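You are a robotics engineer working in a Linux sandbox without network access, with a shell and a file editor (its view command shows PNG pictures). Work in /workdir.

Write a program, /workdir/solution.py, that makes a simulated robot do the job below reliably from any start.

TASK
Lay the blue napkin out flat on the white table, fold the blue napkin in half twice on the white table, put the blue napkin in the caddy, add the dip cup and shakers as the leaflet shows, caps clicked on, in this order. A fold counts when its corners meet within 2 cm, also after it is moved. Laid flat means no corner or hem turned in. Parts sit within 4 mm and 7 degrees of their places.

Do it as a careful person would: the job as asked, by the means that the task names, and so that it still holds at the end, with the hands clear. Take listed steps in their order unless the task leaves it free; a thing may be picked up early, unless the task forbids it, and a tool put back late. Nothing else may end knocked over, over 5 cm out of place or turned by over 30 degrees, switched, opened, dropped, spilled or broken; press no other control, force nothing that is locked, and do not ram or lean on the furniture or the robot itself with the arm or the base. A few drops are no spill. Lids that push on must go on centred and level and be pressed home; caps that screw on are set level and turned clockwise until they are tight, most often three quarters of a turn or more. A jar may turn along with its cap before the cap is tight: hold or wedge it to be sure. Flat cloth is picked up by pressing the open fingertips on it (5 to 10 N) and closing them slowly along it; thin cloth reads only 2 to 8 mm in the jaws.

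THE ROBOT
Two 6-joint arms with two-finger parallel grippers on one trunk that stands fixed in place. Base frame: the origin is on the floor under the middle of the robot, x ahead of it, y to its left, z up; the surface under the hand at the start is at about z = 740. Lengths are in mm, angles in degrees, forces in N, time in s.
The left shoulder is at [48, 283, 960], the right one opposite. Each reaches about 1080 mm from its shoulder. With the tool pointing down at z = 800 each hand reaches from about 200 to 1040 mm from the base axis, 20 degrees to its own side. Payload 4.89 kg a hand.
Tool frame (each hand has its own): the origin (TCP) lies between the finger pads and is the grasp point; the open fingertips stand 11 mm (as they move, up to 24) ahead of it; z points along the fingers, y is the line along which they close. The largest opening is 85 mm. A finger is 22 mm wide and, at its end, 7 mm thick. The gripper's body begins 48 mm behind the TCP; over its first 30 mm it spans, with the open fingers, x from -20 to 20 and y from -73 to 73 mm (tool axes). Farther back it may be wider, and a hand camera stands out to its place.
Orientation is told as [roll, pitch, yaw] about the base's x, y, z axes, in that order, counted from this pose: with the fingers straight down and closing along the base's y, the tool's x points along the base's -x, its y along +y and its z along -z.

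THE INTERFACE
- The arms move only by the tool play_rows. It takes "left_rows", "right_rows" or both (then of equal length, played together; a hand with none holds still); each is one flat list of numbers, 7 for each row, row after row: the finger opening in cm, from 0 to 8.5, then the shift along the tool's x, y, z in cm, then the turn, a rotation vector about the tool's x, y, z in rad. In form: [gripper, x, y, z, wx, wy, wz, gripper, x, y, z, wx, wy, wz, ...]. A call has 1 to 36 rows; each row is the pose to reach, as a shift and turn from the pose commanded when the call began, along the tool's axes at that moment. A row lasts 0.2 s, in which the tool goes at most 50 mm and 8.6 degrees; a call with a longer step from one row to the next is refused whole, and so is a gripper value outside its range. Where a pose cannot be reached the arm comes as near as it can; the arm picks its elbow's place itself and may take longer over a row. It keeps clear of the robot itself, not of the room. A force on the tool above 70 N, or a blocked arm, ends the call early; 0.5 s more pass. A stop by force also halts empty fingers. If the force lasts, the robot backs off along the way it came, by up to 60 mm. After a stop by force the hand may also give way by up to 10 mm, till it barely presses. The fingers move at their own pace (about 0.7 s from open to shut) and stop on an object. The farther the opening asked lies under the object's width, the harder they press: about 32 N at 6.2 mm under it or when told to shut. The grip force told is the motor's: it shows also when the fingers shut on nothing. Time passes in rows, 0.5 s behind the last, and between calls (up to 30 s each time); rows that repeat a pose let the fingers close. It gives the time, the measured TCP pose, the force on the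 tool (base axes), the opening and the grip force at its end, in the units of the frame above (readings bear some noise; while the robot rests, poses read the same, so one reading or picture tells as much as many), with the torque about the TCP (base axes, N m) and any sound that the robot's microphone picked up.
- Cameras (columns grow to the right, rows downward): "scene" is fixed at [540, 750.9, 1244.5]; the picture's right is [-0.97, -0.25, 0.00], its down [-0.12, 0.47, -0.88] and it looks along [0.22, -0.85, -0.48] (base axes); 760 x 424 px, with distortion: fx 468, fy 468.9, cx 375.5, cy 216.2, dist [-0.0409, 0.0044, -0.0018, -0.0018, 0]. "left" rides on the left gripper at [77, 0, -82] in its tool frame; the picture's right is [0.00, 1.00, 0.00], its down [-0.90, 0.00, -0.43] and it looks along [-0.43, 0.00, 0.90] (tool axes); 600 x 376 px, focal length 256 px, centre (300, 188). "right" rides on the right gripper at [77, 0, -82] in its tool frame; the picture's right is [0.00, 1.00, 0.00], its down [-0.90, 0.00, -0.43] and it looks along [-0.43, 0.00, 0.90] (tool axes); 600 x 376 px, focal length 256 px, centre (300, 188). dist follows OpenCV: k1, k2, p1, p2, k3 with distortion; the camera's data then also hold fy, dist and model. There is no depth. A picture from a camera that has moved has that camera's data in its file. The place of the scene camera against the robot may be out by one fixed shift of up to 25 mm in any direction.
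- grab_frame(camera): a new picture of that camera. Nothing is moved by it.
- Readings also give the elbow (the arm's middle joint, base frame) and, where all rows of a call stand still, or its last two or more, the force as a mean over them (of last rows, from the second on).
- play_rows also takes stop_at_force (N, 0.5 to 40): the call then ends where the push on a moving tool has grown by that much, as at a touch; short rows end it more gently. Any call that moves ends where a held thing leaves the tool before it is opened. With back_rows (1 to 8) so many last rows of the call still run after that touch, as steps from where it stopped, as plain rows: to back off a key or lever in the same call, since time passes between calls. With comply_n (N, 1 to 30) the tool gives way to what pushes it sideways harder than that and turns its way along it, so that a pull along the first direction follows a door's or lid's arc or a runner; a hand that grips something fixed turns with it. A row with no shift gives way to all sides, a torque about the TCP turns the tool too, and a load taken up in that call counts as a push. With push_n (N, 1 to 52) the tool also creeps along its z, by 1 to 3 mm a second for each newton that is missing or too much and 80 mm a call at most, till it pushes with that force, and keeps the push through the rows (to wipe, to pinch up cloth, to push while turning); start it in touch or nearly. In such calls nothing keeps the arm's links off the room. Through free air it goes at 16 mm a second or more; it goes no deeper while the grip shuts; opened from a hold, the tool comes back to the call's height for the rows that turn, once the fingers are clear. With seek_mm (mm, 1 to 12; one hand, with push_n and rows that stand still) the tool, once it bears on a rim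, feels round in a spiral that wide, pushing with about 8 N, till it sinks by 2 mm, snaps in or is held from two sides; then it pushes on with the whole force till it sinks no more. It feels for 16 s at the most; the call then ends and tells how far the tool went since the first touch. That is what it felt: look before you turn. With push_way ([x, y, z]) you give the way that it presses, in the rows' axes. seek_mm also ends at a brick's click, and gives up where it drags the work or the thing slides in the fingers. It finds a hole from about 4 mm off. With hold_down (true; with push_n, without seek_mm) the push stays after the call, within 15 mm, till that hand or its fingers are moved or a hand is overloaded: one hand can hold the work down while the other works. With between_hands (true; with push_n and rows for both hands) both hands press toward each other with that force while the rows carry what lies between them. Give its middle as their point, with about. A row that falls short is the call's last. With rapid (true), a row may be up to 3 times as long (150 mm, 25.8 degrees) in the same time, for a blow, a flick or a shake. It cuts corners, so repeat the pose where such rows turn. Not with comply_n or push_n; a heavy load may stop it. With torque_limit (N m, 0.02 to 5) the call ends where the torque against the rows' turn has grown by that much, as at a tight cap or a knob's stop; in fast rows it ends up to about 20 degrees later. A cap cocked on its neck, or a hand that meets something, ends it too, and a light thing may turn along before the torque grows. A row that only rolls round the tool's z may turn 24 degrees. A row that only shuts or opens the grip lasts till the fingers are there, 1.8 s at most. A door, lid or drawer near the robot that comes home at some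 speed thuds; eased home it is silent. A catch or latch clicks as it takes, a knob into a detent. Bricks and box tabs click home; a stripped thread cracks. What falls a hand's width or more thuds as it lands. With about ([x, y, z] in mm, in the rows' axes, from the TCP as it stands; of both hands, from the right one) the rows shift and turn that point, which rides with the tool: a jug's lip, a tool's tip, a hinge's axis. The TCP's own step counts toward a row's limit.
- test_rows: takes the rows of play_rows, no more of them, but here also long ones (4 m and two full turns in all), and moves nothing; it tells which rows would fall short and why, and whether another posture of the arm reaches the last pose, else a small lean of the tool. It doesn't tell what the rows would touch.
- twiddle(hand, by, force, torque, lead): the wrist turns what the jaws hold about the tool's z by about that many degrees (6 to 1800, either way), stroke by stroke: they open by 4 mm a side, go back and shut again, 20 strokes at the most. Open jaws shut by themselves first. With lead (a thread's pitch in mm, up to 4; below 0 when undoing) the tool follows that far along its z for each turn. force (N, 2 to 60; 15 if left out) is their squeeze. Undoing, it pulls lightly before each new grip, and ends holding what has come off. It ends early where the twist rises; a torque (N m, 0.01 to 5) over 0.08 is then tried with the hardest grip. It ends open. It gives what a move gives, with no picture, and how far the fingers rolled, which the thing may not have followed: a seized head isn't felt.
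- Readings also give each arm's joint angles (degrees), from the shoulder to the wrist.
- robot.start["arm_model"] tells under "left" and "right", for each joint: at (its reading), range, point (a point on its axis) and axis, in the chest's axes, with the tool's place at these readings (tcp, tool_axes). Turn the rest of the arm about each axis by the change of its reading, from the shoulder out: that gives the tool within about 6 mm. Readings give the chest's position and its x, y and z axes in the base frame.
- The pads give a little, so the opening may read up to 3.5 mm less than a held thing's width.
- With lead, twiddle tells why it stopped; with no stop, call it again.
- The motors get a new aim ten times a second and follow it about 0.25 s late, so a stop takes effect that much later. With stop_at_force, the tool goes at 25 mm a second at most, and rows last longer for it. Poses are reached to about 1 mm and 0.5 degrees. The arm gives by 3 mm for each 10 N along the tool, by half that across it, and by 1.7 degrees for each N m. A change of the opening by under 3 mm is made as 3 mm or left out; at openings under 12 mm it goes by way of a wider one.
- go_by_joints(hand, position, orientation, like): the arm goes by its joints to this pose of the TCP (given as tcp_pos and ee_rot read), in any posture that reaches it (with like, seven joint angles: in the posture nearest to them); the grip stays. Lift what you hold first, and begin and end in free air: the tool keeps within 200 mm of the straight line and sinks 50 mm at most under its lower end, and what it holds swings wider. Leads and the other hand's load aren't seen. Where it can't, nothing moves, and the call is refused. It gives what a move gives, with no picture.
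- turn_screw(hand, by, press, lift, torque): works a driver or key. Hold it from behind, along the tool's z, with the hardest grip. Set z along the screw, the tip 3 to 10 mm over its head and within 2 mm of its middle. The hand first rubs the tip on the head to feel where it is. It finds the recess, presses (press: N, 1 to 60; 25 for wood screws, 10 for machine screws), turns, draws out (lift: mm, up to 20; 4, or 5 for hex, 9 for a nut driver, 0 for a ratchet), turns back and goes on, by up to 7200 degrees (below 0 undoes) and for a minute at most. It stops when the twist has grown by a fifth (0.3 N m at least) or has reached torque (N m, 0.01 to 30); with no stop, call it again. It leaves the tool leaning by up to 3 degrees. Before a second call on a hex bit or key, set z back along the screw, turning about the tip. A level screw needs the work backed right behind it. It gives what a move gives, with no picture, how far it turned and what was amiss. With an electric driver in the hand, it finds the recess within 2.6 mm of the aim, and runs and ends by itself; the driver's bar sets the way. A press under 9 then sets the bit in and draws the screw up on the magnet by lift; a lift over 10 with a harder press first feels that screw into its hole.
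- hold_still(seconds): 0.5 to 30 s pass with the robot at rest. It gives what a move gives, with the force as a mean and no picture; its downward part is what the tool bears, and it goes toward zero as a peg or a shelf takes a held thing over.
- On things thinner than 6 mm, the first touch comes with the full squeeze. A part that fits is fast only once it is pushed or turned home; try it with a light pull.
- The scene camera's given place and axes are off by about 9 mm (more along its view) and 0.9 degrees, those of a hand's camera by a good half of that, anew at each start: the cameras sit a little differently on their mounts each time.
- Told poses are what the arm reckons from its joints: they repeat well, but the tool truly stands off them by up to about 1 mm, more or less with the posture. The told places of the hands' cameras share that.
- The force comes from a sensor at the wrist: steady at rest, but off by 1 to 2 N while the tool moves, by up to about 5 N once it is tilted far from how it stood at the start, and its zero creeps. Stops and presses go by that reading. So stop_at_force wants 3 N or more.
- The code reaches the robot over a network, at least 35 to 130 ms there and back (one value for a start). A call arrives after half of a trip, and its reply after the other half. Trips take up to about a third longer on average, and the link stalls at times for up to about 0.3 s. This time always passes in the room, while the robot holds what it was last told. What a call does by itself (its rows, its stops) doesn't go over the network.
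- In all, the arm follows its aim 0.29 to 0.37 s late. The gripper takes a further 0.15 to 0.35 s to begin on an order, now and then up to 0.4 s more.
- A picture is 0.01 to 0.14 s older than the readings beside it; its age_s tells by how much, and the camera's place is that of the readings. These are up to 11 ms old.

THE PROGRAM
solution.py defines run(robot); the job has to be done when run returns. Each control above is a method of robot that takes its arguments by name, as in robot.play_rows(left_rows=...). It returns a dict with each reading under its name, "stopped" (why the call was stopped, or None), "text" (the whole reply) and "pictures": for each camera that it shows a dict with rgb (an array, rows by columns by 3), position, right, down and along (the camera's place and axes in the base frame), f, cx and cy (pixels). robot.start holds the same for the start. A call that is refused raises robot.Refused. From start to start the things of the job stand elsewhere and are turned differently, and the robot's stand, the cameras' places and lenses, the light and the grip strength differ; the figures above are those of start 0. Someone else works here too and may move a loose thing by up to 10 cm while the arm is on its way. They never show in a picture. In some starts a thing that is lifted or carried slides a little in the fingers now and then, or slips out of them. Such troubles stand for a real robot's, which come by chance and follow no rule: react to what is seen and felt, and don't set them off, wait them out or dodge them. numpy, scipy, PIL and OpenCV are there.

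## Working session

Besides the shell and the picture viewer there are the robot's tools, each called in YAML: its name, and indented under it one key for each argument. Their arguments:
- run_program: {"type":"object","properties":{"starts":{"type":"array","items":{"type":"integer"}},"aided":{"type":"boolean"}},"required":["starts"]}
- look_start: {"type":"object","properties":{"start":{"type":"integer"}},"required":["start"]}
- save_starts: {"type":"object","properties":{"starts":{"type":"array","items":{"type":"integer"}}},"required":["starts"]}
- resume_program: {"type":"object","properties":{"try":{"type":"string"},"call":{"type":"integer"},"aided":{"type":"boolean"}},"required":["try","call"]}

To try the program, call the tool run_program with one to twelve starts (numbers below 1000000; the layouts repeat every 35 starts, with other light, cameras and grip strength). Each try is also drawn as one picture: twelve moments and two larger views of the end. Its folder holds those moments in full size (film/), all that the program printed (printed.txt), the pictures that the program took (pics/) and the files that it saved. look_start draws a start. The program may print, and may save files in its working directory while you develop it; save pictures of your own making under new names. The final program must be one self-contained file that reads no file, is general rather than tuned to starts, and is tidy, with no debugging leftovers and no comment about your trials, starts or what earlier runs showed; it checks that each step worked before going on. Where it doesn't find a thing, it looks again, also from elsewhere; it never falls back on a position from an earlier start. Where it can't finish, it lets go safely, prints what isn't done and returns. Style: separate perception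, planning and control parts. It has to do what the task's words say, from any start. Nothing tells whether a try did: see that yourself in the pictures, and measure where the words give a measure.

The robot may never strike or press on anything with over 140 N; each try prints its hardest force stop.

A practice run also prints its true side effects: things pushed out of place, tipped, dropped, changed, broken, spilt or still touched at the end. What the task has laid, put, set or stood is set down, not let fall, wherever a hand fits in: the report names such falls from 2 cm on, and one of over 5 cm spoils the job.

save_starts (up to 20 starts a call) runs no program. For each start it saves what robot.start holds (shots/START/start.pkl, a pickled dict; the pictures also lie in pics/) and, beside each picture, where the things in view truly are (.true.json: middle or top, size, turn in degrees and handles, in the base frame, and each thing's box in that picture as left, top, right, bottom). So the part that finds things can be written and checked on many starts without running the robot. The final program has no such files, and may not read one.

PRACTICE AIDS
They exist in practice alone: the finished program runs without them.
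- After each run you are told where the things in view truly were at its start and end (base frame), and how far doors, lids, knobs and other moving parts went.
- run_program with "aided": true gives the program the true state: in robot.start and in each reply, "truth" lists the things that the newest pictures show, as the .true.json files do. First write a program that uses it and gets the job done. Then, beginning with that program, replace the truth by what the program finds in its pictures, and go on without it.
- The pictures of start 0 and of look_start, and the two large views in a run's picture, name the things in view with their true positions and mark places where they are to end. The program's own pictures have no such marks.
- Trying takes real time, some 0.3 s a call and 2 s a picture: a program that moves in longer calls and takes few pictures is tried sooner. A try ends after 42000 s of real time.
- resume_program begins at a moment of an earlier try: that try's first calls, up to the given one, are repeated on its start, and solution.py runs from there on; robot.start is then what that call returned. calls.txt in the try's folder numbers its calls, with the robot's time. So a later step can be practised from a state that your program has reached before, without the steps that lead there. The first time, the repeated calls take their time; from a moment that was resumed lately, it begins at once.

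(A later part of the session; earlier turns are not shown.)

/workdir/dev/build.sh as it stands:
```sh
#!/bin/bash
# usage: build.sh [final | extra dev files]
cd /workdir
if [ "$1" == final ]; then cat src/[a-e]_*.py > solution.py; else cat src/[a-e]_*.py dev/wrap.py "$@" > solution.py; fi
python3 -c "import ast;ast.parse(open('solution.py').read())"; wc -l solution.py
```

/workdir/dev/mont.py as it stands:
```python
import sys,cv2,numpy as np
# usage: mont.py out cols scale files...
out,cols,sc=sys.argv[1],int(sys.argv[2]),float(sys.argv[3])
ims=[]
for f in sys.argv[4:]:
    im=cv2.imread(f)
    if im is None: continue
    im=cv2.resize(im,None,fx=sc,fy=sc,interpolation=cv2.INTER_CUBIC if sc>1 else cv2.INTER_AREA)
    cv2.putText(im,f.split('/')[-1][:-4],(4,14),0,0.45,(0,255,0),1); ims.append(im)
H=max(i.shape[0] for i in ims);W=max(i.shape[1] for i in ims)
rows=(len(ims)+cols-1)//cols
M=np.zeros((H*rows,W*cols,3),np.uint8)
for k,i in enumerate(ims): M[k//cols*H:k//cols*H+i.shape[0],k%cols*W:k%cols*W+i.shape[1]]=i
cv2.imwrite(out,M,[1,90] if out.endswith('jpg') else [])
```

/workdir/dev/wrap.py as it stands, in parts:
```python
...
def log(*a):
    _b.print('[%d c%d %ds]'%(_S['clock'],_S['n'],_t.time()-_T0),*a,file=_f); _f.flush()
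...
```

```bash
    print(f[5:],n.is_flat(),len(n.hems()),len(P),P and [(q.pose.xy,round(q.pose.yaw)) for q in P[0].values()],'%.1f'%(time.time()-t))
    plan_tip_pinch(s,'left',side_corner_merit(n,vec(660,ty+290))); plan_first_fold(s); plan_second_fold(n,1); plan_scoop(n,740)
s.parts=[Part(CUP,vec(600,ty+100)),Part(SALT,vec(620,ty+260)),Part(CAP,vec(700,ty+400))]
t=time.time(); y=plan_grip_yaw(s,s.parts[0]); g=plan_parking(s,s.parts[0],y); print(y,g,plan_relay(s,s.parts[0],y),plan_carry(s,s.parts[0],'left',g,y)[1],time.time()-t)
print(viewing_pose(vec(690,-340),420,5),made_reachable('left',Pose(vec(660,-305),1205)))
E
python3 dev/fake.py
```

```text
1540 solution.py
python3.13: No module named pyflakes
009_start1/e_tri.pkl False 4 4 [(array([547.,  88.]), 3), (array([ 559., -150.]), 3)] 0.2
009_start10/e_tri.pkl False 0 0 [] 0.1
009_start13/e_tri.pkl False 28 28 [(array([576.,   9.]), 13), (array([ 627., -200.]), 13)] 0.3
009_start3/e_tri.pkl False 34 32 [(array([565., -30.]), 18), (array([ 639., -246.]), 18)] 0.3
009_start4/e_tri.pkl False 54 54 [(array([570.,  47.]), 12), (array([ 622., -185.]), 12)] 0.3
009_start8/e_tri.pkl False 0 0 [] 0.1
010_start1/e_tri.pkl False 52 52 [(array([572.,  50.]), 20), (array([ 652., -174.]), 20)] 0.3
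010_start1/j_flat.pkl False 0 0 [] 0.2
010_start13/e_tri.pkl False 54 56 [(array([602.,  22.]), 13), (array([ 649., -199.]), 13)] 0.3
010_start13/j_flat.pkl False 50 50 [(array([655.,  78.]), -2), (array([ 649., -157.]), -2)] 0.3
010_start17/e_tri.pkl False 37 41 [(array([578.,  69.]), 13), (array([ 631., -146.]), 13)] 0.3
010_start17/j_flat.pkl False 0 0 [] 0.1
010_start18/e_tri.pkl False 5 5 [(array([597., 106.]), 11), (array([ 643., -129.]), 11)] 0.2
010_start18/j_flat.pkl False 60 63 [(array([560., 122.]), -3), (array([ 549., -117.]), -3)] 0.3
010_start20/e_tri.pkl False 5 5 [(array([610., 122.]), 4), (array([ 628., -105.]), 4)] 0.2
010_start20/j_flat.pkl False 0 0 [] 0.1
010_start22/e_tri.pkl False 70 70 [(array([544., 143.]), 10), (array([585., -88.]), 10)] 0.4
010_start22/j_flat.pkl False 0 0 [] 0.1
010_start25/e_tri.pkl False 0 0 [] 0.1
010_start25/j_flat.pkl False 0 0 [] 0.1
010_start4/e_tri.pkl False 18 12 [(array([560., 120.]), 0), (array([559., -95.]), 0)] 0.2
010_start4/j_flat.pkl False 0 0 [] 0.1
0 [597. 318.] [614.   3.] [753. 753. 753. 753. 753. 753. 753. 753. 753. 753. 753. 770. 770. 770. 770. 753.] 0.2578763961791992
Pose(xy=array([ 714., -340.]), z=np.float64(1063.7427353153935), yaw=0.0, opening=85.0, tilt=array([-0., 10.])) Pose(xy=array([ 660., -305.]), z=1205, yaw=0.0, opening=85.0, tilt=array([-28., -23.]))
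```

```bash
cd /workdir && cat > dev/v1.py <<'E'
def variant(key):
    global HEM_INSET
    HEM_INSET=(34.,45.,58.)[key%3]; log('variant',HEM_INSET)
E
dev/build.sh dev/v1.py
```

```text
1543 solution.py
```

run_program:
  starts: [100,101,103,104,105,109,113,114]
  aided: true

```text
start 100: the program ran to its end; ended at 576 s after 280 calls; force stops 0; side effects: none; picture: runs/025_start100/film.png
truly, at the start (base frame, mm): blue napkin middle [856.0, 215.0, 757.0], its own corners [[769.0, 270.0, 741.0], [764.0, 172.0, 749.0], [953.0, 227.0, 741.0], [931.0, 311.0, 741.0]], 23% lying open; white table top [820.0, -55.0, 740.0], turned 0.0 degrees; caddy top [657.0, -365.0, 745.0], turned -90.0 degrees; salt shaker middle [676.0, 42.0, 775.0], turned -88.0 degrees; pepper shaker middle [656.0, 410.0, 775.0], turned -115.0 degrees; dip cup middle [564.0, 221.0, 762.0], turned 8.0 degrees; shaker cap middle [714.0, 309.0, 748.0], turned 143.0 degrees; shaker cap middle [612.0, 140.0, 748.0], turned 12.0 degrees; caddy middle [689.0, -365.0, 754.0], turned -90.0 degrees; caddy leaflet middle [975.0, -102.0, 873.0], turned -82.0 degrees
truly, at the end (base frame, mm): blue napkin middle [738.0, 0.0, 745.0], its own corners [[596.0, -147.0, 741.0], [795.0, -105.0, 741.0], [778.0, 31.0, 766.0], [582.0, 35.0, 743.0]], 55% lying open; white table top [820.0, -55.0, 740.0], turned 0.0 degrees; caddy top [657.0, -365.0, 745.0], turned -90.0 degrees; salt shaker middle [754.0, 403.0, 775.0], turned -88.0 degrees; pepper shaker middle [656.0, 410.0, 775.0], turned -115.0 degrees; dip cup middle [561.0, 318.0, 762.0], turned 7.0 degrees; shaker cap middle [714.0, 309.0, 748.0], turned 143.0 degrees; shaker cap middle [813.0, 318.0, 748.0],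 turned 13.0 degrees; caddy middle [689.0, -365.0, 754.0], turned -90.0 degrees
trying again: stopped in row 3 (left hand): the arm was blocked (arm near the other arm); the commanded pose is now the measured one
trying again: stopped in row 1 (left hand): the arm was blocked (forearm on the other arm); the commanded pose is now the measured one
stopped: 12 tries were not enough for the napkin folded in the caddy. Not done: the napkin folded in the caddy, the dip cup seated, the salt shaker seated, the pepper shaker seated, the cap on the salt shaker, the cap on the pepper shaker

start 101: the program ran to its end; ended at 617 s after 286 calls; force stops 0; side effects: none; picture: runs/025_start101/film.png
truly, at the start (base frame, mm): blue napkin middle [849.0, 117.0, 756.0], its own corners [[755.0, 172.0, 741.0], [761.0, 80.0, 756.0], [922.0, 51.0, 741.0], [872.0, 218.0, 741.0]], 26% lying open; white table top [820.0, -155.0, 740.0], turned 0.0 degrees; caddy top [657.0, -465.0, 745.0], turned -90.0 degrees; salt shaker middle [695.0, 255.0, 775.0], turned -107.0 degrees; pepper shaker middle [687.0, 183.0, 775.0], turned 160.0 degrees; dip cup middle [695.0, -22.0, 762.0], turned -18.0 degrees; shaker cap middle [574.0, 228.0, 748.0], turned 27.0 degrees; shaker cap middle [640.0, 91.0, 748.0], turned -9.0 degrees; caddy middle [689.0, -465.0, 754.0], turned -90.0 degrees
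truly, at the end (base frame, mm): blue napkin middle [714.0, -132.0, 744.0], its own corners [[553.0, -274.0, 741.0], [788.0, -200.0, 761.0], [819.0, 6.0, 746.0], [574.0, 24.0, 755.0]], 77% lying open; white table top [820.0, -155.0, 740.0], turned 0.0 degrees; caddy top [657.0, -465.0, 745.0], turned -90.0 degrees; salt shaker middle [695.0, 255.0, 775.0], turned -107.0 degrees; pepper shaker middle [687.0, 183.0, 775.0], turned 160.0 degrees; dip cup middle [622.0, 325.0, 762.0], turned -19.0 degrees; shaker cap middle [574.0, 228.0, 748.0], turned 27.0 degrees; shaker cap middle [789.0, 254.0, 748.0], turned -9.0 degrees; caddy middle [689.0, -465.0, 754.0], turned -90.0 degrees
trying again: a hand fell short of its way
while letting go: a hand fell short of its way
stopped: 12 tries were not enough for the napkin folded in the caddy. Not done: the napkin folded in the caddy, the dip cup seated, the salt shaker seated, the pepper shaker seated, the cap on the salt shaker, the cap on the pepper shaker

start 103: the program ran to its end; ended at 679 s after 306 calls; force stops 0; side effects: none; picture: runs/025_start103/film.png
truly, at the start (base frame, mm): blue napkin middle [853.0, 256.0, 759.0], its own corners [[758.0, 303.0, 741.0], [763.0, 209.0, 747.0], [891.0, 307.0, 773.0], [908.0, 357.0, 741.0]], 19% lying open; white table top [820.0, -55.0, 740.0], turned 0.0 degrees; caddy top [657.0, -365.0, 745.0], turned -90.0 degrees; salt shaker middle [569.0, 280.0, 775.0], turned 154.0 degrees; pepper shaker middle [745.0, 329.0, 775.0], turned -38.0 degrees; dip cup middle [653.0, 452.0, 762.0], turned 21.0 degrees; shaker cap middle [561.0, 101.0, 748.0], turned 101.0 degrees; shaker cap middle [666.0, 188.0, 748.0], turned 103.0 degrees;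 caddy middle [689.0, -365.0, 754.0], turned -90.0 degrees; caddy leaflet middle [987.0, -107.0, 873.0], turned -87.0 degrees
truly, at the end (base frame, mm): blue napkin middle [728.0, 2.0, 744.0], its own corners [[575.0, 59.0, 741.0], [571.0, -148.0, 745.0], [812.0, -120.0, 741.0], [835.0, 71.0, 765.0]], 66% lying open; white table top [820.0, -55.0, 740.0], turned 0.0 degrees; caddy top [657.0, -365.0, 745.0], turned -90.0 degrees; salt shaker middle [572.0, 318.0, 775.0], turned 154.0 degrees; pepper shaker middle [745.0, 329.0, 775.0], turned -38.0 degrees; dip cup middle [653.0, 452.0, 762.0], turned 21.0 degrees; shaker cap middle [560.0, 427.0, 748.0], turned 101.0 degrees; shaker cap middle [823.0, 391.0, 748.0], turned 103.0 degrees; caddy middle [689.0, -365.0, 754.0], turned -90.0 degrees
trying again: stopped in row 12 (right hand): the held thing left the tool; the commanded pose is now the measured one
trying again: stopped in row 6 (left hand): the held thing left the tool; the commanded pose is now the measured one
stopped: 12 tries were not enough for the napkin folded in the caddy. Not done: the napkin folded in the caddy, the dip cup seated, the salt shaker seated, the pepper shaker seated, the cap on the salt shaker, the cap on the pepper shaker

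start 104: the program ran to its end; ended at 712 s after 344 calls; force stops 0; side effects: none; picture: runs/025_start104/film.png
truly, at the start (base frame, mm): blue napkin middle [846.0, 382.0, 759.0], its own corners [[720.0, 398.0, 741.0], [763.0, 318.0, 766.0], [948.0, 364.0, 741.0], [846.0, 492.0, 741.0]], 29% lying open; white table top [820.0, 45.0, 740.0], turned 0.0 degrees; caddy top [657.0, -265.0, 745.0], turned -90.0 degrees; salt shaker middle [564.0, 271.0, 775.0], turned -88.0 degrees; pepper shaker middle [557.0, 454.0, 775.0], turned -64.0 degrees; dip cup middle [651.0, 345.0, 762.0], turned -50.0 degrees; shaker cap middle [693.0, 542.0, 748.0], turned 9.0 degrees; shaker cap middle [747.0, 413.0, 748.0], turned -114.0 degrees; caddy middle [689.0, -265.0, 754.0], turned -90.0 degrees; caddy leaflet middle [983.0, -90.0, 873.0], turned -80.0 degrees
truly, at the end (base frame, mm): blue napkin middle [724.0, 83.0, 743.0], its own corners [[817.0, 223.0, 741.0], [572.0, 227.0, 741.0], [568.0, 63.0, 742.0], [820.0, -63.0, 748.0]], 64% lying open; white table top [820.0, 45.0, 740.0], turned 0.0 degrees; caddy top [657.0, -265.0, 745.0], turned -90.0 degrees; salt shaker middle [717.0, 374.0, 759.0], turned -140.0 degrees; pepper shaker middle [557.0, 454.0, 775.0], turned -64.0 degrees; dip cup middle [657.0, 416.0, 762.0], turned -50.0 degrees; shaker cap middle [693.0, 542.0, 748.0], turned 9.0 degrees; shaker cap middle [778.0, 453.0, 748.0], turned -119.0 degrees; caddy middle [689.0, -265.0, 754.0], turned -90.0 degrees
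trying again: the shaker cap is no longer where it was seen
trying again: stopped in row 10 (left hand): the held thing left the tool; the commanded pose is now the measured one
trying again: stopped in row 5 (right hand): the arm was blocked (forearm on the other arm); the commanded pose is now the measured one
trying again: a hand fell short of its way
stopped: 12 tries were not enough for the napkin folded in the caddy. Not done: the napkin folded in the caddy, the dip cup seated, the salt shaker seated, the pepper shaker seated, the cap on the salt shaker, the cap on the pepper shaker

start 105: the program ran to its end; ended at 507 s after 258 calls; force stops 0; side effects: none; picture: runs/025_start105/film.png
truly, at the start (base frame, mm): blue napkin middle [830.0, 210.0, 758.0], its own corners [[736.0, 257.0, 741.0], [730.0, 156.0, 755.0], [926.0, 158.0, 741.0], [888.0, 310.0, 741.0]], 26% lying open; white table top [820.0, -55.0, 740.0], turned 0.0 degrees; caddy top [657.0, -365.0, 745.0], turned -90.0 degrees; salt shaker middle [685.0, 131.0, 775.0], turned -175.0 degrees; pepper shaker middle [832.0, 334.0, 775.0], turned -172.0 degrees; dip cup middle [674.0, 42.0, 762.0], turned -76.0 degrees; shaker cap middle [569.0, 213.0, 748.0], turned 74.0 degrees; shaker cap middle [610.0, 312.0, 748.0], turned -175.0 degrees; caddy middle [689.0, -365.0, 754.0], turned -90.0 degrees; caddy leaflet middle [988.0, -125.0, 873.0], turned -98.0 degrees
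truly, at the end (base frame, mm): blue napkin middle [716.0, 9.0, 744.0], its own corners [[557.0, 45.0, 746.0], [809.0, 153.0, 748.0], [817.0, -142.0, 757.0], [567.0, -131.0, 741.0]], 62% lying open; white table top [820.0, -55.0, 740.0], turned 0.0 degrees; caddy top [657.0, -365.0, 745.0], turned -90.0 degrees; salt shaker middle [705.0, 329.0, 775.0], turned -174.0 degrees; pepper shaker middle [832.0, 334.0, 775.0], turned -172.0 degrees; dip cup middle [658.0, 413.0, 762.0], turned -75.0 degrees; shaker cap middle [548.0, 390.0, 748.0], turned 74.0 degrees; shaker cap middle [610.0, 312.0, 748.0], turned -175.0 degrees; caddy leaflet middle [988.0, -125.0, 873.0], turned -98.0 degrees; caddy middle [689.0, -365.0, 754.0], turned -90.0 degrees
trying again: stopped in row 1 (left hand): the arm was blocked (arm near the other arm); the commanded pose is now the measured one
while letting go: stopped in row 1 (left hand): the arm was blocked (arm near the other arm); the commanded pose is now the measured one
while letting go: stopped in row 3 (left hand): the arm was blocked (arm near the other arm); the commanded pose is now the measured one
while letting go: a hand fell short of its way
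trying again: a hand fell short of its way
while letting go: a hand fell short of its way
while letting go: a hand fell short of its way
while letting go: a hand fell short of its way
trying again: a hand fell short of its way
while letting go: a hand fell short of its way
while letting go: a hand fell short of its way
while letting go: a hand fell short of its way
while letting go: a hand fell short of its way
while letting go: a hand fell short of its way
while letting go: a hand fell short of its way
while letting go: a hand fell short of its way
while letting go: a hand fell short of its way
while letting go: a hand fell short of its way
stopped: 12 tries were not enough for the napkin folded in the caddy. Not done: the napkin folded in the caddy, the dip cup seated, the salt shaker seated, the pepper shaker seated, the cap on the salt shaker, the cap on the pepper shaker

start 109: the program ran to its end; ended at 669 s after 317 calls; force stops 0; side effects: none; picture: runs/025_start109/film.png
truly, at the start (base frame, mm): blue napkin middle [769.0, 245.0, 760.0], its own corners [[667.0, 291.0, 741.0], [673.0, 195.0, 748.0], [815.0, 308.0, 775.0], [853.0, 332.0, 741.0]], 21% lying open; white table top [820.0, -55.0, 740.0], turned 0.0 degrees; caddy top [657.0, -365.0, 745.0], turned -90.0 degrees; salt shaker middle [583.0, 75.0, 775.0], turned 165.0 degrees; pepper shaker middle [588.0, 328.0, 775.0], turned 148.0 degrees; dip cup middle [655.0, 320.0, 762.0], turned -180.0 degrees; shaker cap middle [732.0, 464.0, 748.0], turned -46.0 degrees; shaker cap middle [730.0, 302.0, 748.0], turned 9.0 degrees; caddy middle [689.0, -365.0, 754.0], turned -90.0 degrees; caddy leaflet middle [997.0, -128.0, 873.0], turned -90.0 degrees
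truly, at the end (base frame, mm): blue napkin middle [720.0, 1.0, 745.0], its own corners [[569.0, 161.0, 742.0], [823.0, 116.0, 754.0], [828.0, -104.0, 746.0], [570.0, -117.0, 743.0]], 64% lying open; white table top [820.0, -55.0, 740.0], turned 0.0 degrees; caddy top [657.0, -365.0, 745.0], turned -90.0 degrees; salt shaker middle [633.0, 413.0, 775.0], turned 164.0 degrees; pepper shaker middle [588.0, 328.0, 775.0], turned 148.0 degrees; dip cup middle [655.0, 320.0, 762.0], turned -180.0 degrees; shaker cap middle [732.0, 464.0, 748.0], turned -46.0 degrees; shaker cap middle [730.0, 302.0, 748.0], turned 9.0 degrees; caddy middle [689.0, -365.0, 754.0], turned -90.0 degrees
trying again: the shaker cap is no longer where it was seen
trying again: the left hand pinched no cloth
trying again: the left hand pinched no cloth
trying again: stopped in row 3 (left hand): the arm was blocked (arm near the other arm); the commanded pose is now the measured one
trying again: stopped in row 1 (left hand): the arm was blocked (arm near the other arm); the commanded pose is now the measured one
stopped: 12 tries were not enough for the napkin folded in the caddy. Not done: the napkin folded in the caddy, the dip cup seated, the salt shaker seated, the pepper shaker seated, the cap on the salt shaker, the cap on the pepper shaker

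start 113: the program ran to its end; ended at 603 s after 270 calls; force stops 0; side effects: none; picture: runs/025_start113/film.png
truly, at the start (base frame, mm): blue napkin middle [843.0, 373.0, 758.0], its own corners [[734.0, 383.0, 740.0], [791.0, 288.0, 741.0], [943.0, 345.0, 741.0], [868.0, 487.0, 741.0]], 23% lying open; white table top [820.0, 45.0, 740.0], turned 0.0 degrees; caddy top [657.0, -265.0, 745.0], turned -90.0 degrees; salt shaker middle [687.0, 131.0, 775.0], turned -47.0 degrees; pepper shaker middle [648.0, 309.0, 775.0], turned 49.0 degrees; dip cup middle [665.0, 394.0, 762.0], turned -34.0 degrees; shaker cap middle [691.0, 495.0, 748.0], turned 19.0 degrees; shaker cap middle [534.0, 457.0, 748.0], turned -68.0 degrees; caddy middle [689.0, -265.0, 754.0], turned -90.0 degrees
truly, at the end (base frame, mm): blue napkin middle [715.0, 83.0, 743.0], its own corners [[549.0, -39.0, 741.0], [836.0, -15.0, 765.0], [823.0, 218.0, 745.0], [573.0, 252.0, 746.0]], 75% lying open; white table top [820.0, 45.0, 740.0], turned 0.0 degrees; caddy top [657.0, -265.0, 745.0], turned -90.0 degrees; salt shaker middle [790.0, 526.0, 775.0], turned -47.0 degrees; pepper shaker middle [597.0, 538.0, 775.0], turned 49.0 degrees; dip cup middle [665.0, 394.0, 762.0], turned -34.0 degrees; shaker cap middle [691.0, 495.0, 748.0], turned 19.0 degrees; shaker cap middle [534.0, 457.0, 748.0], turned -68.0 degrees; caddy middle [689.0, -265.0, 754.0], turned -90.0 degrees
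stopped: 12 tries were not enough for the napkin folded in the caddy. Not done: the napkin folded in the caddy, the dip cup seated, the salt shaker seated, the pepper shaker seated, the cap on the salt shaker, the cap on the pepper shaker

start 114: the program ran to its end; ended at 558 s after 267 calls; force stops 0; side effects: none; picture: runs/025_start114/film.png
truly, at the start (base frame, mm): blue napkin middle [872.0, 252.0, 757.0], its own corners [[769.0, 263.0, 741.0], [804.0, 175.0, 751.0], [955.0, 195.0, 741.0], [871.0, 359.0, 741.0]], 24% lying open; white table top [820.0, -55.0, 740.0], turned 0.0 degrees; caddy top [657.0, -365.0, 745.0], turned -90.0 degrees; salt shaker middle [578.0, 218.0, 775.0], turned 131.0 degrees; pepper shaker middle [590.0, 370.0, 775.0], turned -38.0 degrees; dip cup middle [658.0, 217.0, 762.0], turned 77.0 degrees; shaker cap middle [680.0, 24.0, 748.0], turned 15.0 degrees; shaker cap middle [698.0, 353.0, 748.0], turned 104.0 degrees; caddy middle [689.0, -365.0, 754.0], turned -90.0 degrees
truly, at the end (base frame, mm): blue napkin middle [723.0, -24.0, 744.0], its own corners [[819.0, 111.0, 742.0], [816.0, -82.0, 743.0], [561.0, -96.0, 743.0], [575.0, 130.0, 741.0]], 66% lying open; white table top [820.0, -55.0, 740.0], turned 0.0 degrees; caddy top [657.0, -365.0, 745.0], turned -90.0 degrees; salt shaker middle [656.0, 448.0, 775.0], turned 131.0 degrees; pepper shaker middle [590.0, 370.0, 775.0], turned -38.0 degrees; dip cup middle [799.0, 365.0, 762.0], turned 76.0 degrees; shaker cap middle [751.0, 448.0, 748.0], turned 15.0 degrees; shaker cap middle [698.0, 353.0, 748.0], turned 104.0 degrees; caddy middle [689.0, -365.0, 754.0], turned -90.0 degrees
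trying again: the left hand pinched no cloth
stopped: 12 tries were not enough for the napkin folded in the caddy. Not done: the napkin folded in the caddy, the dip cup seated, the salt shaker seated, the pepper shaker seated, the cap on the salt shaker, the cap on the pepper shaker
```

```bash
cd /workdir; grep -h variant runs/025*/log.txt | tr '\n' ' '; echo; cut -c1-250 runs/025_start113/log.txt | head -40; tail -qn1 runs/025*/log.txt | cut -c1-30; python3 dev/mont.py dev/a.jpg 9 0.33 $(for s in 113 114 100 109 103; do ls runs/025_start$s/nap_*.jpg | sed -n '3,11p'; done)
```

```text
[0 c0 0s] variant 34.0 [0 c0 0s] variant 45.0 [0 c0 0s] variant 45.0 [0 c0 0s] variant 45.0 [0 c0 0s] variant 58.0 [0 c0 0s] variant 58.0 [0 c0 0s] variant 34.0 [0 c0 0s] variant 45.0 
[0 c0 0s] variant 34.0
[35 c18 29s] calibrate Caddy(middle=array([ 688.6, -265.2]), angle=np.float64(0.048120118735561664)) Table(front=np.float64(503.59987605373203), left_end=None, work_y=np.float64(92.7801951269364)) {'left': array([ 2.3,  1.5, -2.5, -0.2, -0.2,  0.6]),
[50 c30 62s] napkin [846.5 380.7] size [203.  158.7] ang 41 sides [147.5 128.8 191.5 108.8] cover 0.170 TRUE open 0.23 top 799 K [[734, 383, 740], [791, 288, 741], [943, 345, 741], [868, 487, 741]] near [111, 111, 161, 161] max 213
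[50 c30 62s] see_parts True 666.7801951269364 [('sal', 686, 131), ('sha', 691, 494), ('pep', 647, 308), ('dip', 664, 393), ('sha', 533, 457)]
[59 c32 70s] pinpoint pepper shaker [648.1 307.4] err[ 0.1 -1.6] z775 tilt0
[75 c39 85s] set_down left pepper shaker [596.6 537.8] 25 err[-0.4 -0.2] z775 tilt0
[79 c41 89s] pinpoint salt shaker [685.6 130.2] err[-1.4 -0.8] z775 tilt0
[99 c49 109s] set_down left salt shaker [788.6 525.8] 0 err[-1.4 -0.2] z775 tilt0
[113 c61 128s] napkin [846.5 380.6] size [201.9 157.7] ang 41 sides [146.8 127.6 192.3 110.8] cover 0.171 TRUE open 0.23 top 799 K [[734, 383, 740], [791, 288, 741], [943, 345, 741], [868, 487, 741]] near [111, 111, 161, 161] max 213
[113 c61 129s] see_parts True 666.7801951269364 [('sha', 691, 493), ('sal', 789, 524), ('sha', 533, 456), ('pep', 596, 535), ('dip', 664, 392)]
[123 c65 138s] napkin [853.9 383.7] size [229.9 169.4] ang 43 sides [219.9  73.2 196.  107.6] cover 0.210 TRUE open 0.23 top 799 K [[734, 383, 740], [791, 288, 741], [943, 345, 741], [868, 487, 741]] near [111, 111, 161, 161] max 213
[141 c70 243s] pinch ('left', array([762.5, 339.1]), -51, 4.0)
[157 c76 323s] napkin [679.3 210.9] size [120.2 319.7] ang 1 sides [ 98.  291.   49.5 307.8] cover 0.249 TRUE open 0.25 top 781 K [[610, 271, 754], [700, 237, 745], [636, 115, 741], [680, 60, 760]] near [97, 97, 73, 73] max 222
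[169 c80 441s] pinch ('right', array([719.2, 106.5]), 70, 2.0)
[183 c85 598s] shake_out
[192 c90 606s] napkin [794.5  81. ] size [131.9 318.2] ang -2 sides [ 76.  314.3 116.6 277.1] cover 0.290 TRUE open 0.30 top 774 K [[748, 169, 749], [736, 210, 741], [746, -37, 741], [795, -81, 741]] near [43, 43, 66, 66] max 297
[208 c95 646s] pinch ('left', array([736.3, -49.4]), -57, 1.6)
[223 c101 723s] napkin [635.7 178.6] size [164.  358.8] ang 7 sides [169.8 258.5  49.8 350. ] cover 0.351 TRUE open 0.35 top 779 K [[697, 121, 741], [631, -3, 748], [697, 111, 741], [703, 298, 747]] near [10, 132, 10, 177] max 309
[232 c105 795s] pinch ('right', array([710.8, 109.6]), 38, 9.5)
[245 c110 896s] shake_out
[253 c115 905s] napkin [715.8  91.3] size [325.  327.6] ang 17 sides [241.  301.5 318.9 322.9] cover 0.823 TRUE open 0.84 top 760 K [[509, 200, 741], [614, -112, 741], [774, -6, 741], [828, 279, 741]] near [329, 192, 192, 290] max 446
[267 c121 956s] pinch ('left', array([542.2, 152.7]), 18, 1.6) ('right', array([609.4, -56.9]), 18, 2.0)
[278 c125 1052s] lay_by_hem
[287 c130 1061s] napkin [711.6  87.2] size [290.7 327.9] ang -1 sides [268.2 297.2 273.5 324.1] cover 0.793 TRUE open 0.81 top 763 K [[817, 244, 741], [797, -32, 741], [575, -75, 741], [582, 255, 750]] near [235, 226, 226, 235] max 400
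[301 c136 1098s] pinch ('left', array([586.7, 176.4]), 1, 4.3) ('right', array([586.9, -22.1]), 1, 1.6)
[312 c140 1165s] lay_by_hem
[321 c145 1174s] napkin [711.6 109.7] size [300. 323.] ang 0 sides [286.  261.  289.9 322. ] cover 0.782 TRUE open 0.79 top 762 K [[564, 275, 741], [569, -53, 742], [833, -52, 742], [805, 197, 743]] near [253, 264, 251, 251] max 423
[334 c151 1207s] pinch ('left', array([581.7, 211.5]), 1, 2.0) ('right', array([582.6,   0.6]), 1, 2.0)
[345 c155 1281s] lay_by_hem
[354 c160 1290s] napkin [705.8  78.2] size [298.5 326.1] ang -0 sides [253.8 287.6 285.5 323. ] cover 0.784 TRUE open 0.79 top 762 K [[823, 236, 741], [816, -35, 743], [571, -86, 741], [567, 242, 746]] near [256, 250, 250, 256] max 409
[367 c166 1327s] pinch ('left', array([571. , 117.6]), 4, 2.3) ('right', array([606. , -59.6]), 4, 2.0)
[379 c170 1413s] lay_by_hem
[387 c175 1423s] napkin [736.   90.9] size [292.8 327.2] ang 7 sides [258.1 219.  302.5 314.4] cover 0.749 TRUE open 0.76 top 760 K [[566, 234, 741], [614, -84, 746], [812, -29, 742], [781, 152, 749]] near [230, 206, 184, 184] max 360
[401 c181 1465s] pinch ('left', array([593.3, 182.1]), 7, 2.0) ('right', array([621.3, -30.4]), 7, 2.3)
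[412 c185 1552s] lay_by_hem
[421 c190 1561s] napkin [710.3  95. ] size [292.8 323.2] ang -1 sides [268.1 304.9 275.  320.5] cover 0.794 TRUE open 0.81 top 760 K [[812, 238, 742], [816, -44, 748], [566, -64, 741], [581, 261, 746]] near [232, 251, 251, 232] max 390
[434 c195 1598s]    note: play_rows the right forearm leant on something, up to 48 N
[434 c195 1598s]    note: play_rows hardest press of base, trunk or arm so far: 48 N
[435 c196 1606s]    note: play_rows the right forearm leant on something, up to 47 N
[435 c196 1606s]    note: play_rows hardest press of base, trunk or arm so far: 48 N
[576 c280 2129s] END TRUE open
[617 c286 2229s] END TRUE open
[678 c306 2708s] END TRUE open
[711 c344 2562s] END TRUE open
[506 c258 1671s] END TRUE open
[668 c317 2050s] END TRUE open
[603 c270 2247s] END TRUE open
[558 c267 2060s] END TRUE open
```

View /workdir/dev/a.jpg

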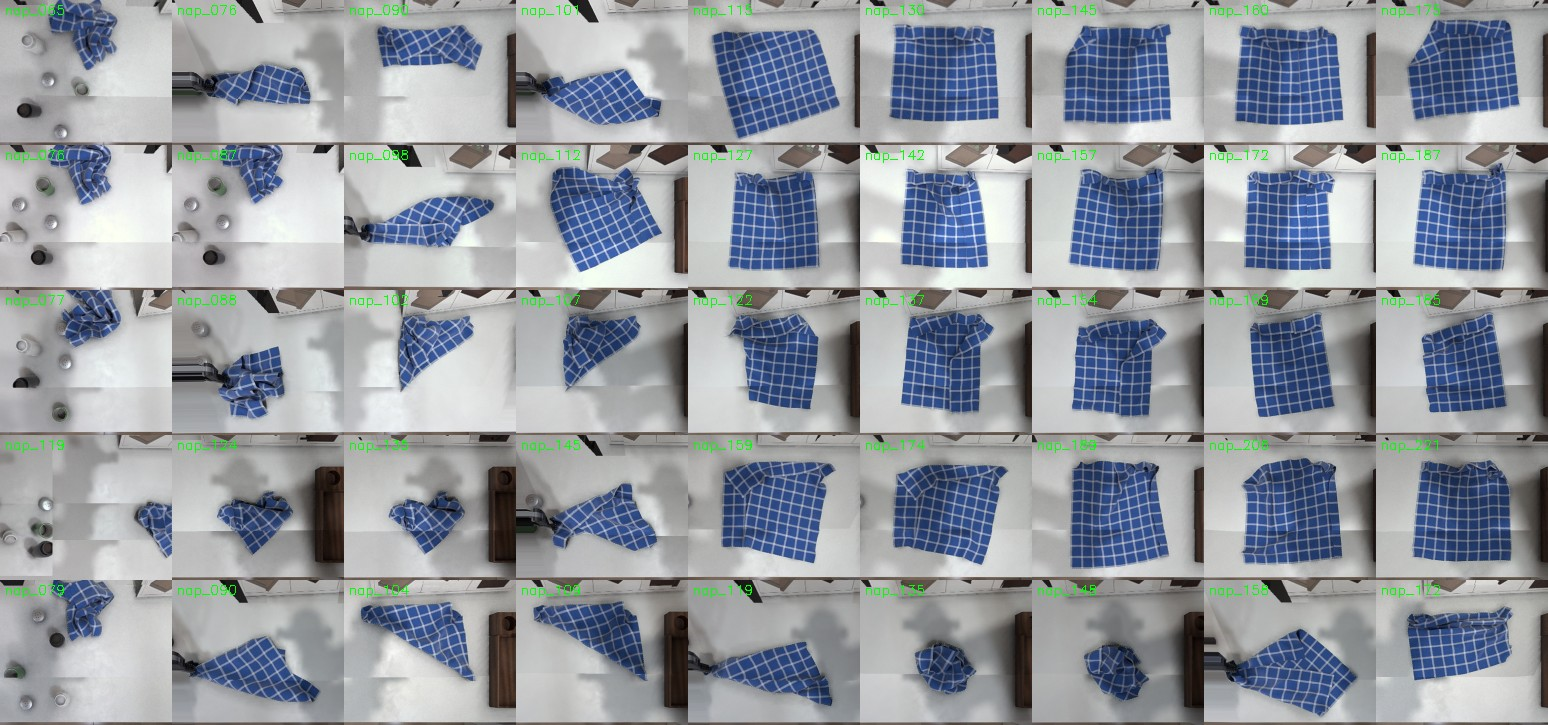

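```bash
cd /workdir && for s in 100 105 109 104 101 113; do echo "== $s"; grep -v "hardest press\|see_parts\|set_down\|calibrate\|pinpoint" runs/025_start$s/log.txt | grep -m1 -B3 -A4 "other arm\|short\|leant" | cut -c1-210 | sed 's/TRUE.*//; s/array//g'; done; grep -h "leant\|press of" runs/025*/log.txt | cut -d']' -f2 | sort | uniq -c | sort -rn | head; echo; grep -h pinpoint runs/025*/log.txt | sed 's/.*pinpoint//' | awk '{printf "%s; ", $0}' | sed 's/ shaker//g; s/shaker //g; s/\[[0-9. ]*\] err//g; s/ z7.. tilt0//g'
```

```text
== 100
[253 c128 778s] pinch ('left', ([597.9, -99.3]), 83, 1.9) ('right', ([ 772.4, -143.4]), 83, 2.4)
[265 c132 888s] lay_by_hem
[273 c137 896s] napkin [722.6 -15.8] size [309.3 254.2] ang -10 sides [259.3 251.6 258.6 233.5] cover 0.590 
[286 c142 934s]    note: play_rows the left forearm leant on something, up to 82 N
[286 c142 934s]    note: play_rows stops so far: 1
[286 c142 934s]    note: play_rows stopped in row 12 (left hand): the arm was blocked (forearm on the other arm); the commanded pose is now the measured one
[287 c143 942s]    note: play_rows stops so far: 1
[287 c143 942s] pinch ('left', ([793.4,  91.3]), -95, 1.9) ('right', ([602. ,  83.5]), -95, 1.6)
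== 105
[438 c211 1451s] pinch ('left', ([576.8,  83.9]), 0, 2.0) ('right', ([577.1, -96.3]), 0, 2.0)
[449 c215 1534s] lay_by_hem
[457 c220 1542s] napkin [702.9  14.4] size [303.3 277.6] ang -1 sides [299.1 275.5 250.8 245.8] cover 0.633 
[469 c225 1568s]    note: play_rows the right forearm leant on something, up to 67 N
[469 c225 1568s]    note: play_rows stops so far: 1
[469 c225 1568s]    note: play_rows stopped in row 11 (right hand): the arm was blocked (forearm on the other arm); the commanded pose is now the measured one
[469 c226 1573s]    note: play_rows stops so far: 2
[469 c226 1573s]    note: play_rows stopped in row 1 (left hand): the arm was blocked (arm near the other arm); the commanded pose is now the measured one
== 109
[375 c180 969s] pinch ('left', ([603. , 161.6]), -11, 1.6) ('right', ([574.2, -16.1]), -11, 2.0)
[386 c184 1066s] lay_by_hem
[395 c189 1074s] napkin [696.6 -23.3] size [323.3 297.7] ang 3 sides [268.8 256.1 302.  294. ] cover 0.749 
[407 c194 1097s]    note: play_rows the left forearm leant on something, up to 76 N
[407 c194 1097s]    note: play_rows stops so far: 1
[407 c194 1097s]    note: play_rows stopped in row 11 (left hand): the arm was blocked (forearm on the other arm); the commanded pose is now the measured one
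[408 c195 1103s]    note: play_rows the left forearm leant on something, up to 16 N
[408 c195 1103s]    note: play_rows stops so far: 1
== 104
[283 c154 599s] pinch ('right', ([714.9,  82.1]), 43, 1.6)
[295 c159 677s] shake_out
[303 c164 686s] napkin [691.6  81. ] size [322.9 318.1] ang 3 sides [314.4 314.4 295.9 250.1] cover 0.761 
[315 c169 709s]    note: play_rows the right forearm leant on something, up to 53 N
[316 c170 714s]    note: play_rows the left wrist leant on something, up to 51 N
[316 c170 714s] pinch ('left', ([590. , -41.5]), 89, 2.3) ('right', ([775.1, -45.1]), 89, 2.3)
[318 c171 724s]    note: play_rows the left wrist leant on something, up to 50 N
[318 c171 724s]    note: play_rows stops so far: 1
== 101
[166 c84 377s] pinch ('right', ([767.9, -74. ]), 42, 7.6)
[180 c89 489s] shake_out
[189 c94 499s] napkin [714.5 -92.5] size [317.9 306.6] ang -2 sides [299.1 256.2 296.  305.4] cover 0.783 
[202 c99 533s]    note: play_rows the left wrist leant on something, up to 71 N
[202 c99 533s]    note: play_rows stops so far: 1
[202 c99 533s]    note: play_rows stopped in row 11 (left hand): the arm was blocked (hand on the other arm); the commanded pose is now the measured one
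[202 c100 543s]    note: play_rows the right forearm leant on something, up to 8 N
[202 c100 543s]    note: play_rows stops so far: 1
== 113
[401 c181 1465s] pinch ('left', ([593.3, 182.1]), 7, 2.0) ('right', ([621.3, -30.4]), 7, 2.3)
[412 c185 1552s] lay_by_hem
[421 c190 1561s] napkin [710.3  95. ] size [292.8 323.2] ang -1 sides [268.1 304.9 275.  320.5] cover 0.794 
[434 c195 1598s]    note: play_rows the right forearm leant on something, up to 48 N
[435 c196 1606s]    note: play_rows the right forearm leant on something, up to 47 N
[435 c196 1606s] pinch ('left', ([611.5, -49.2]), 89, 2.3) ('right', ([794.6, -60.4]), 89, 2.3)
[439 c197 1634s]    note: play_rows the left wrist leant on something, up to 45 N
[448 c200 1698s] lay_by_hem
    156     note: play_rows hardest press of base, trunk or arm so far: 73 N
    115     note: play_rows hardest press of base, trunk or arm so far: 82 N
    103     note: play_rows hardest press of base, trunk or arm so far: 74 N
     99     note: play_rows hardest press of base, trunk or arm so far: 68 N
     64     note: play_rows hardest press of base, trunk or arm so far: 48 N
     48     note: play_rows hardest press of base, trunk or arm so far: 52 N
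     34     note: play_rows hardest press of base, trunk or arm so far: 70 N
      2     note: play_rows the left forearm leant on something, up to 7 N
      2     note: play_rows the left forearm leant on something, up to 6 N
      1     note: play_rows the right wrist leant on something, up to 11 N

 dip cup [-1.1 -2.8];  cap [-1.  -2.3];  salt [-1.9 -2.6];  cap [-0.8  1.4];  dip cup [693.5 -20.5] err[-1.5  1.5];  salt [-0.8  0.3];  cap [0.2 0.5];  cap [-0.3  0.4];  dip cup [-0.3  0. ];  salt [0.3 0.6];  cap None ;  cap None ;  cap [0.8 0.1];  salt [-0.4  0.5];  dip cup [0.1 0.4];  salt [-1.4 -2.7];  cap None ;  cap None ;  pepper [ 0.1 -1.6];  salt [-1.4 -0.8];  salt [-0.3  1.1];  dip cup [0.1 0.8];  cap [0.7 1.3]; 
```

```bash
cd /workdir && grep -v "napkin \[" runs/025_start104/log.txt | sed -n '3,16p' | cut -c1-200; grep -v "napkin \[" runs/025_start109/log.txt | sed -n '3,16p' | cut -c1-200; grep -n "left the tool" -B2 runs/025_start103/log.txt | cut -c1-170; ls runs/025_start104/film
```

```text
[63 c42 82s] see_parts True 668.4193149828659 [('sal', 564, 271), ('sha', 693, 542), ('dip', 651, 345), ('pep', 557, 455), ('sha', 952, 398)]
[78 c44 93s] pinpoint dip cup [650.7 345. ] err[-0.3  0. ] z762 tilt0
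[93 c54 108s] set_down left dip cup [656.2 417.4] 0 err[-0.8  1.4] z762 tilt0
[95 c56 111s] pinpoint salt shaker [564.3 271.6] err[0.3 0.6] z775 tilt0
[113 c66 150s] set_down left salt shaker [752.2 417.4] 0 err[4.2 3.4] z776 tilt1
[140 c90 197s] see_parts True 668.4193149828659 [('sal', 748, 414), ('sha', 693, 542), ('dip', 656, 416), ('pep', 557, 455), ('sha', 981, 371)]
[161 c93 212s] pinpoint shaker cap None 
[163 c95 213s] pinpoint shaker cap None 
[163 c95 213s] >> trying again: the shaker cap is no longer where it was seen
[199 c122 259s] see_parts True 668.4193149828659 [('sha', 692, 543), ('sal', 748, 415), ('dip', 656, 417), ('pep', 557, 456), ('sha', 952, 399)]
[233 c131 329s] pinch ('left', array([787. , 332.3]), -33, 7.6)
[235 c132 348s]    note: play_rows stopped in row 10 (left hand): the held thing left the tool; the commanded pose is now the measured one
[235 c132 348s] >> trying again: stopped in row 10 (left hand): the held thing left the tool; the commanded pose is now the measured one
[242 c135 353s] recover
[66 c42 87s] see_parts True 565.0037288778944 [('sal', 582, 72), ('sha', 732, 461), ('dip', 654, 317), ('pep', 587, 326), ('sha', 731, 300)]
[80 c44 97s] pinpoint salt shaker [581.6  72.3] err[-1.4 -2.7] z775 tilt0
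[98 c51 127s] set_down left salt shaker [631.4 413. ] 0 err[-1.6  0. ] z775 tilt0
[110 c63 148s] see_parts True 565.0037288778944 [('sha', 732, 461), ('sal', 631, 409), ('dip', 654, 318), ('pep', 587, 327), ('sha', 900, 0)]
[122 c66 156s] pinpoint shaker cap None 
[124 c68 158s] pinpoint shaker cap None 
[124 c68 158s] >> trying again: the shaker cap is no longer where it was seen
[161 c95 212s] see_parts False 565.0037288778944 [('sha', 732, 461), ('sal', 632, 410), ('dip', 654, 317), ('pep', 588, 327)]
[196 c104 298s] pinch ('left', array([697.8, 248.5]), -40, 2.4)
[206 c107 358s] heap_in_middle
[218 c119 376s] see_parts True 565.0037288778944 [('sal', 632, 410), ('sha', 732, 461), ('sha', 730, 300), ('dip', 654, 318), ('pep', 587, 328)]
[249 c128 440s] >> trying again: the left hand pinched no cloth
[257 c131 465s] recover
[287 c140 585s] pinch ('left', array([ 615.3, -102. ]), -21, 1.6)
21-[245 c119 687s] napkin [680.7  55.9] size [173.6 401. ] ang -13 sides [206.7 300.   30.5 397. ] cover 0.342 TRUE open 0.35 top 775 K [[646, -22, 741], [578, -122, 755]
22-[259 c123 790s] pinch ('right', array([737.5, -34.7]), 53, 8.1)
23:[262 c124 812s]    note: play_rows stopped in row 12 (right hand): the held thing left the tool; the commanded pose is now the measured one
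24:[262 c124 812s] >> trying again: stopped in row 12 (right hand): the held thing left the tool; the commanded pose is now the measured one
--
27-[284 c135 926s] napkin [667.8 -44.9] size [177.5 143.7] ang 35 sides [128.4  91.4 157.  115.1] cover 0.171 TRUE open 0.18 top 797 K [[678, -122, 753], [639, -32, 741],
28-[298 c140 981s] pinch ('left', array([607.8, -93.9]), -46, 0.9)
29:[300 c141 994s]    note: play_rows stopped in row 6 (left hand): the held thing left the tool; the commanded pose is now the measured one
30:[300 c141 994s] >> trying again: stopped in row 6 (left hand): the held thing left the tool; the commanded pose is now the measured one
00_0s.png
01_27s.png
02_54s.png
03_96s.png
04_121s.png
05_165s.png
06_232s.png
07_293s.png
08_369s.png
09_487s.png
10_604s.png
11_712s.png
```

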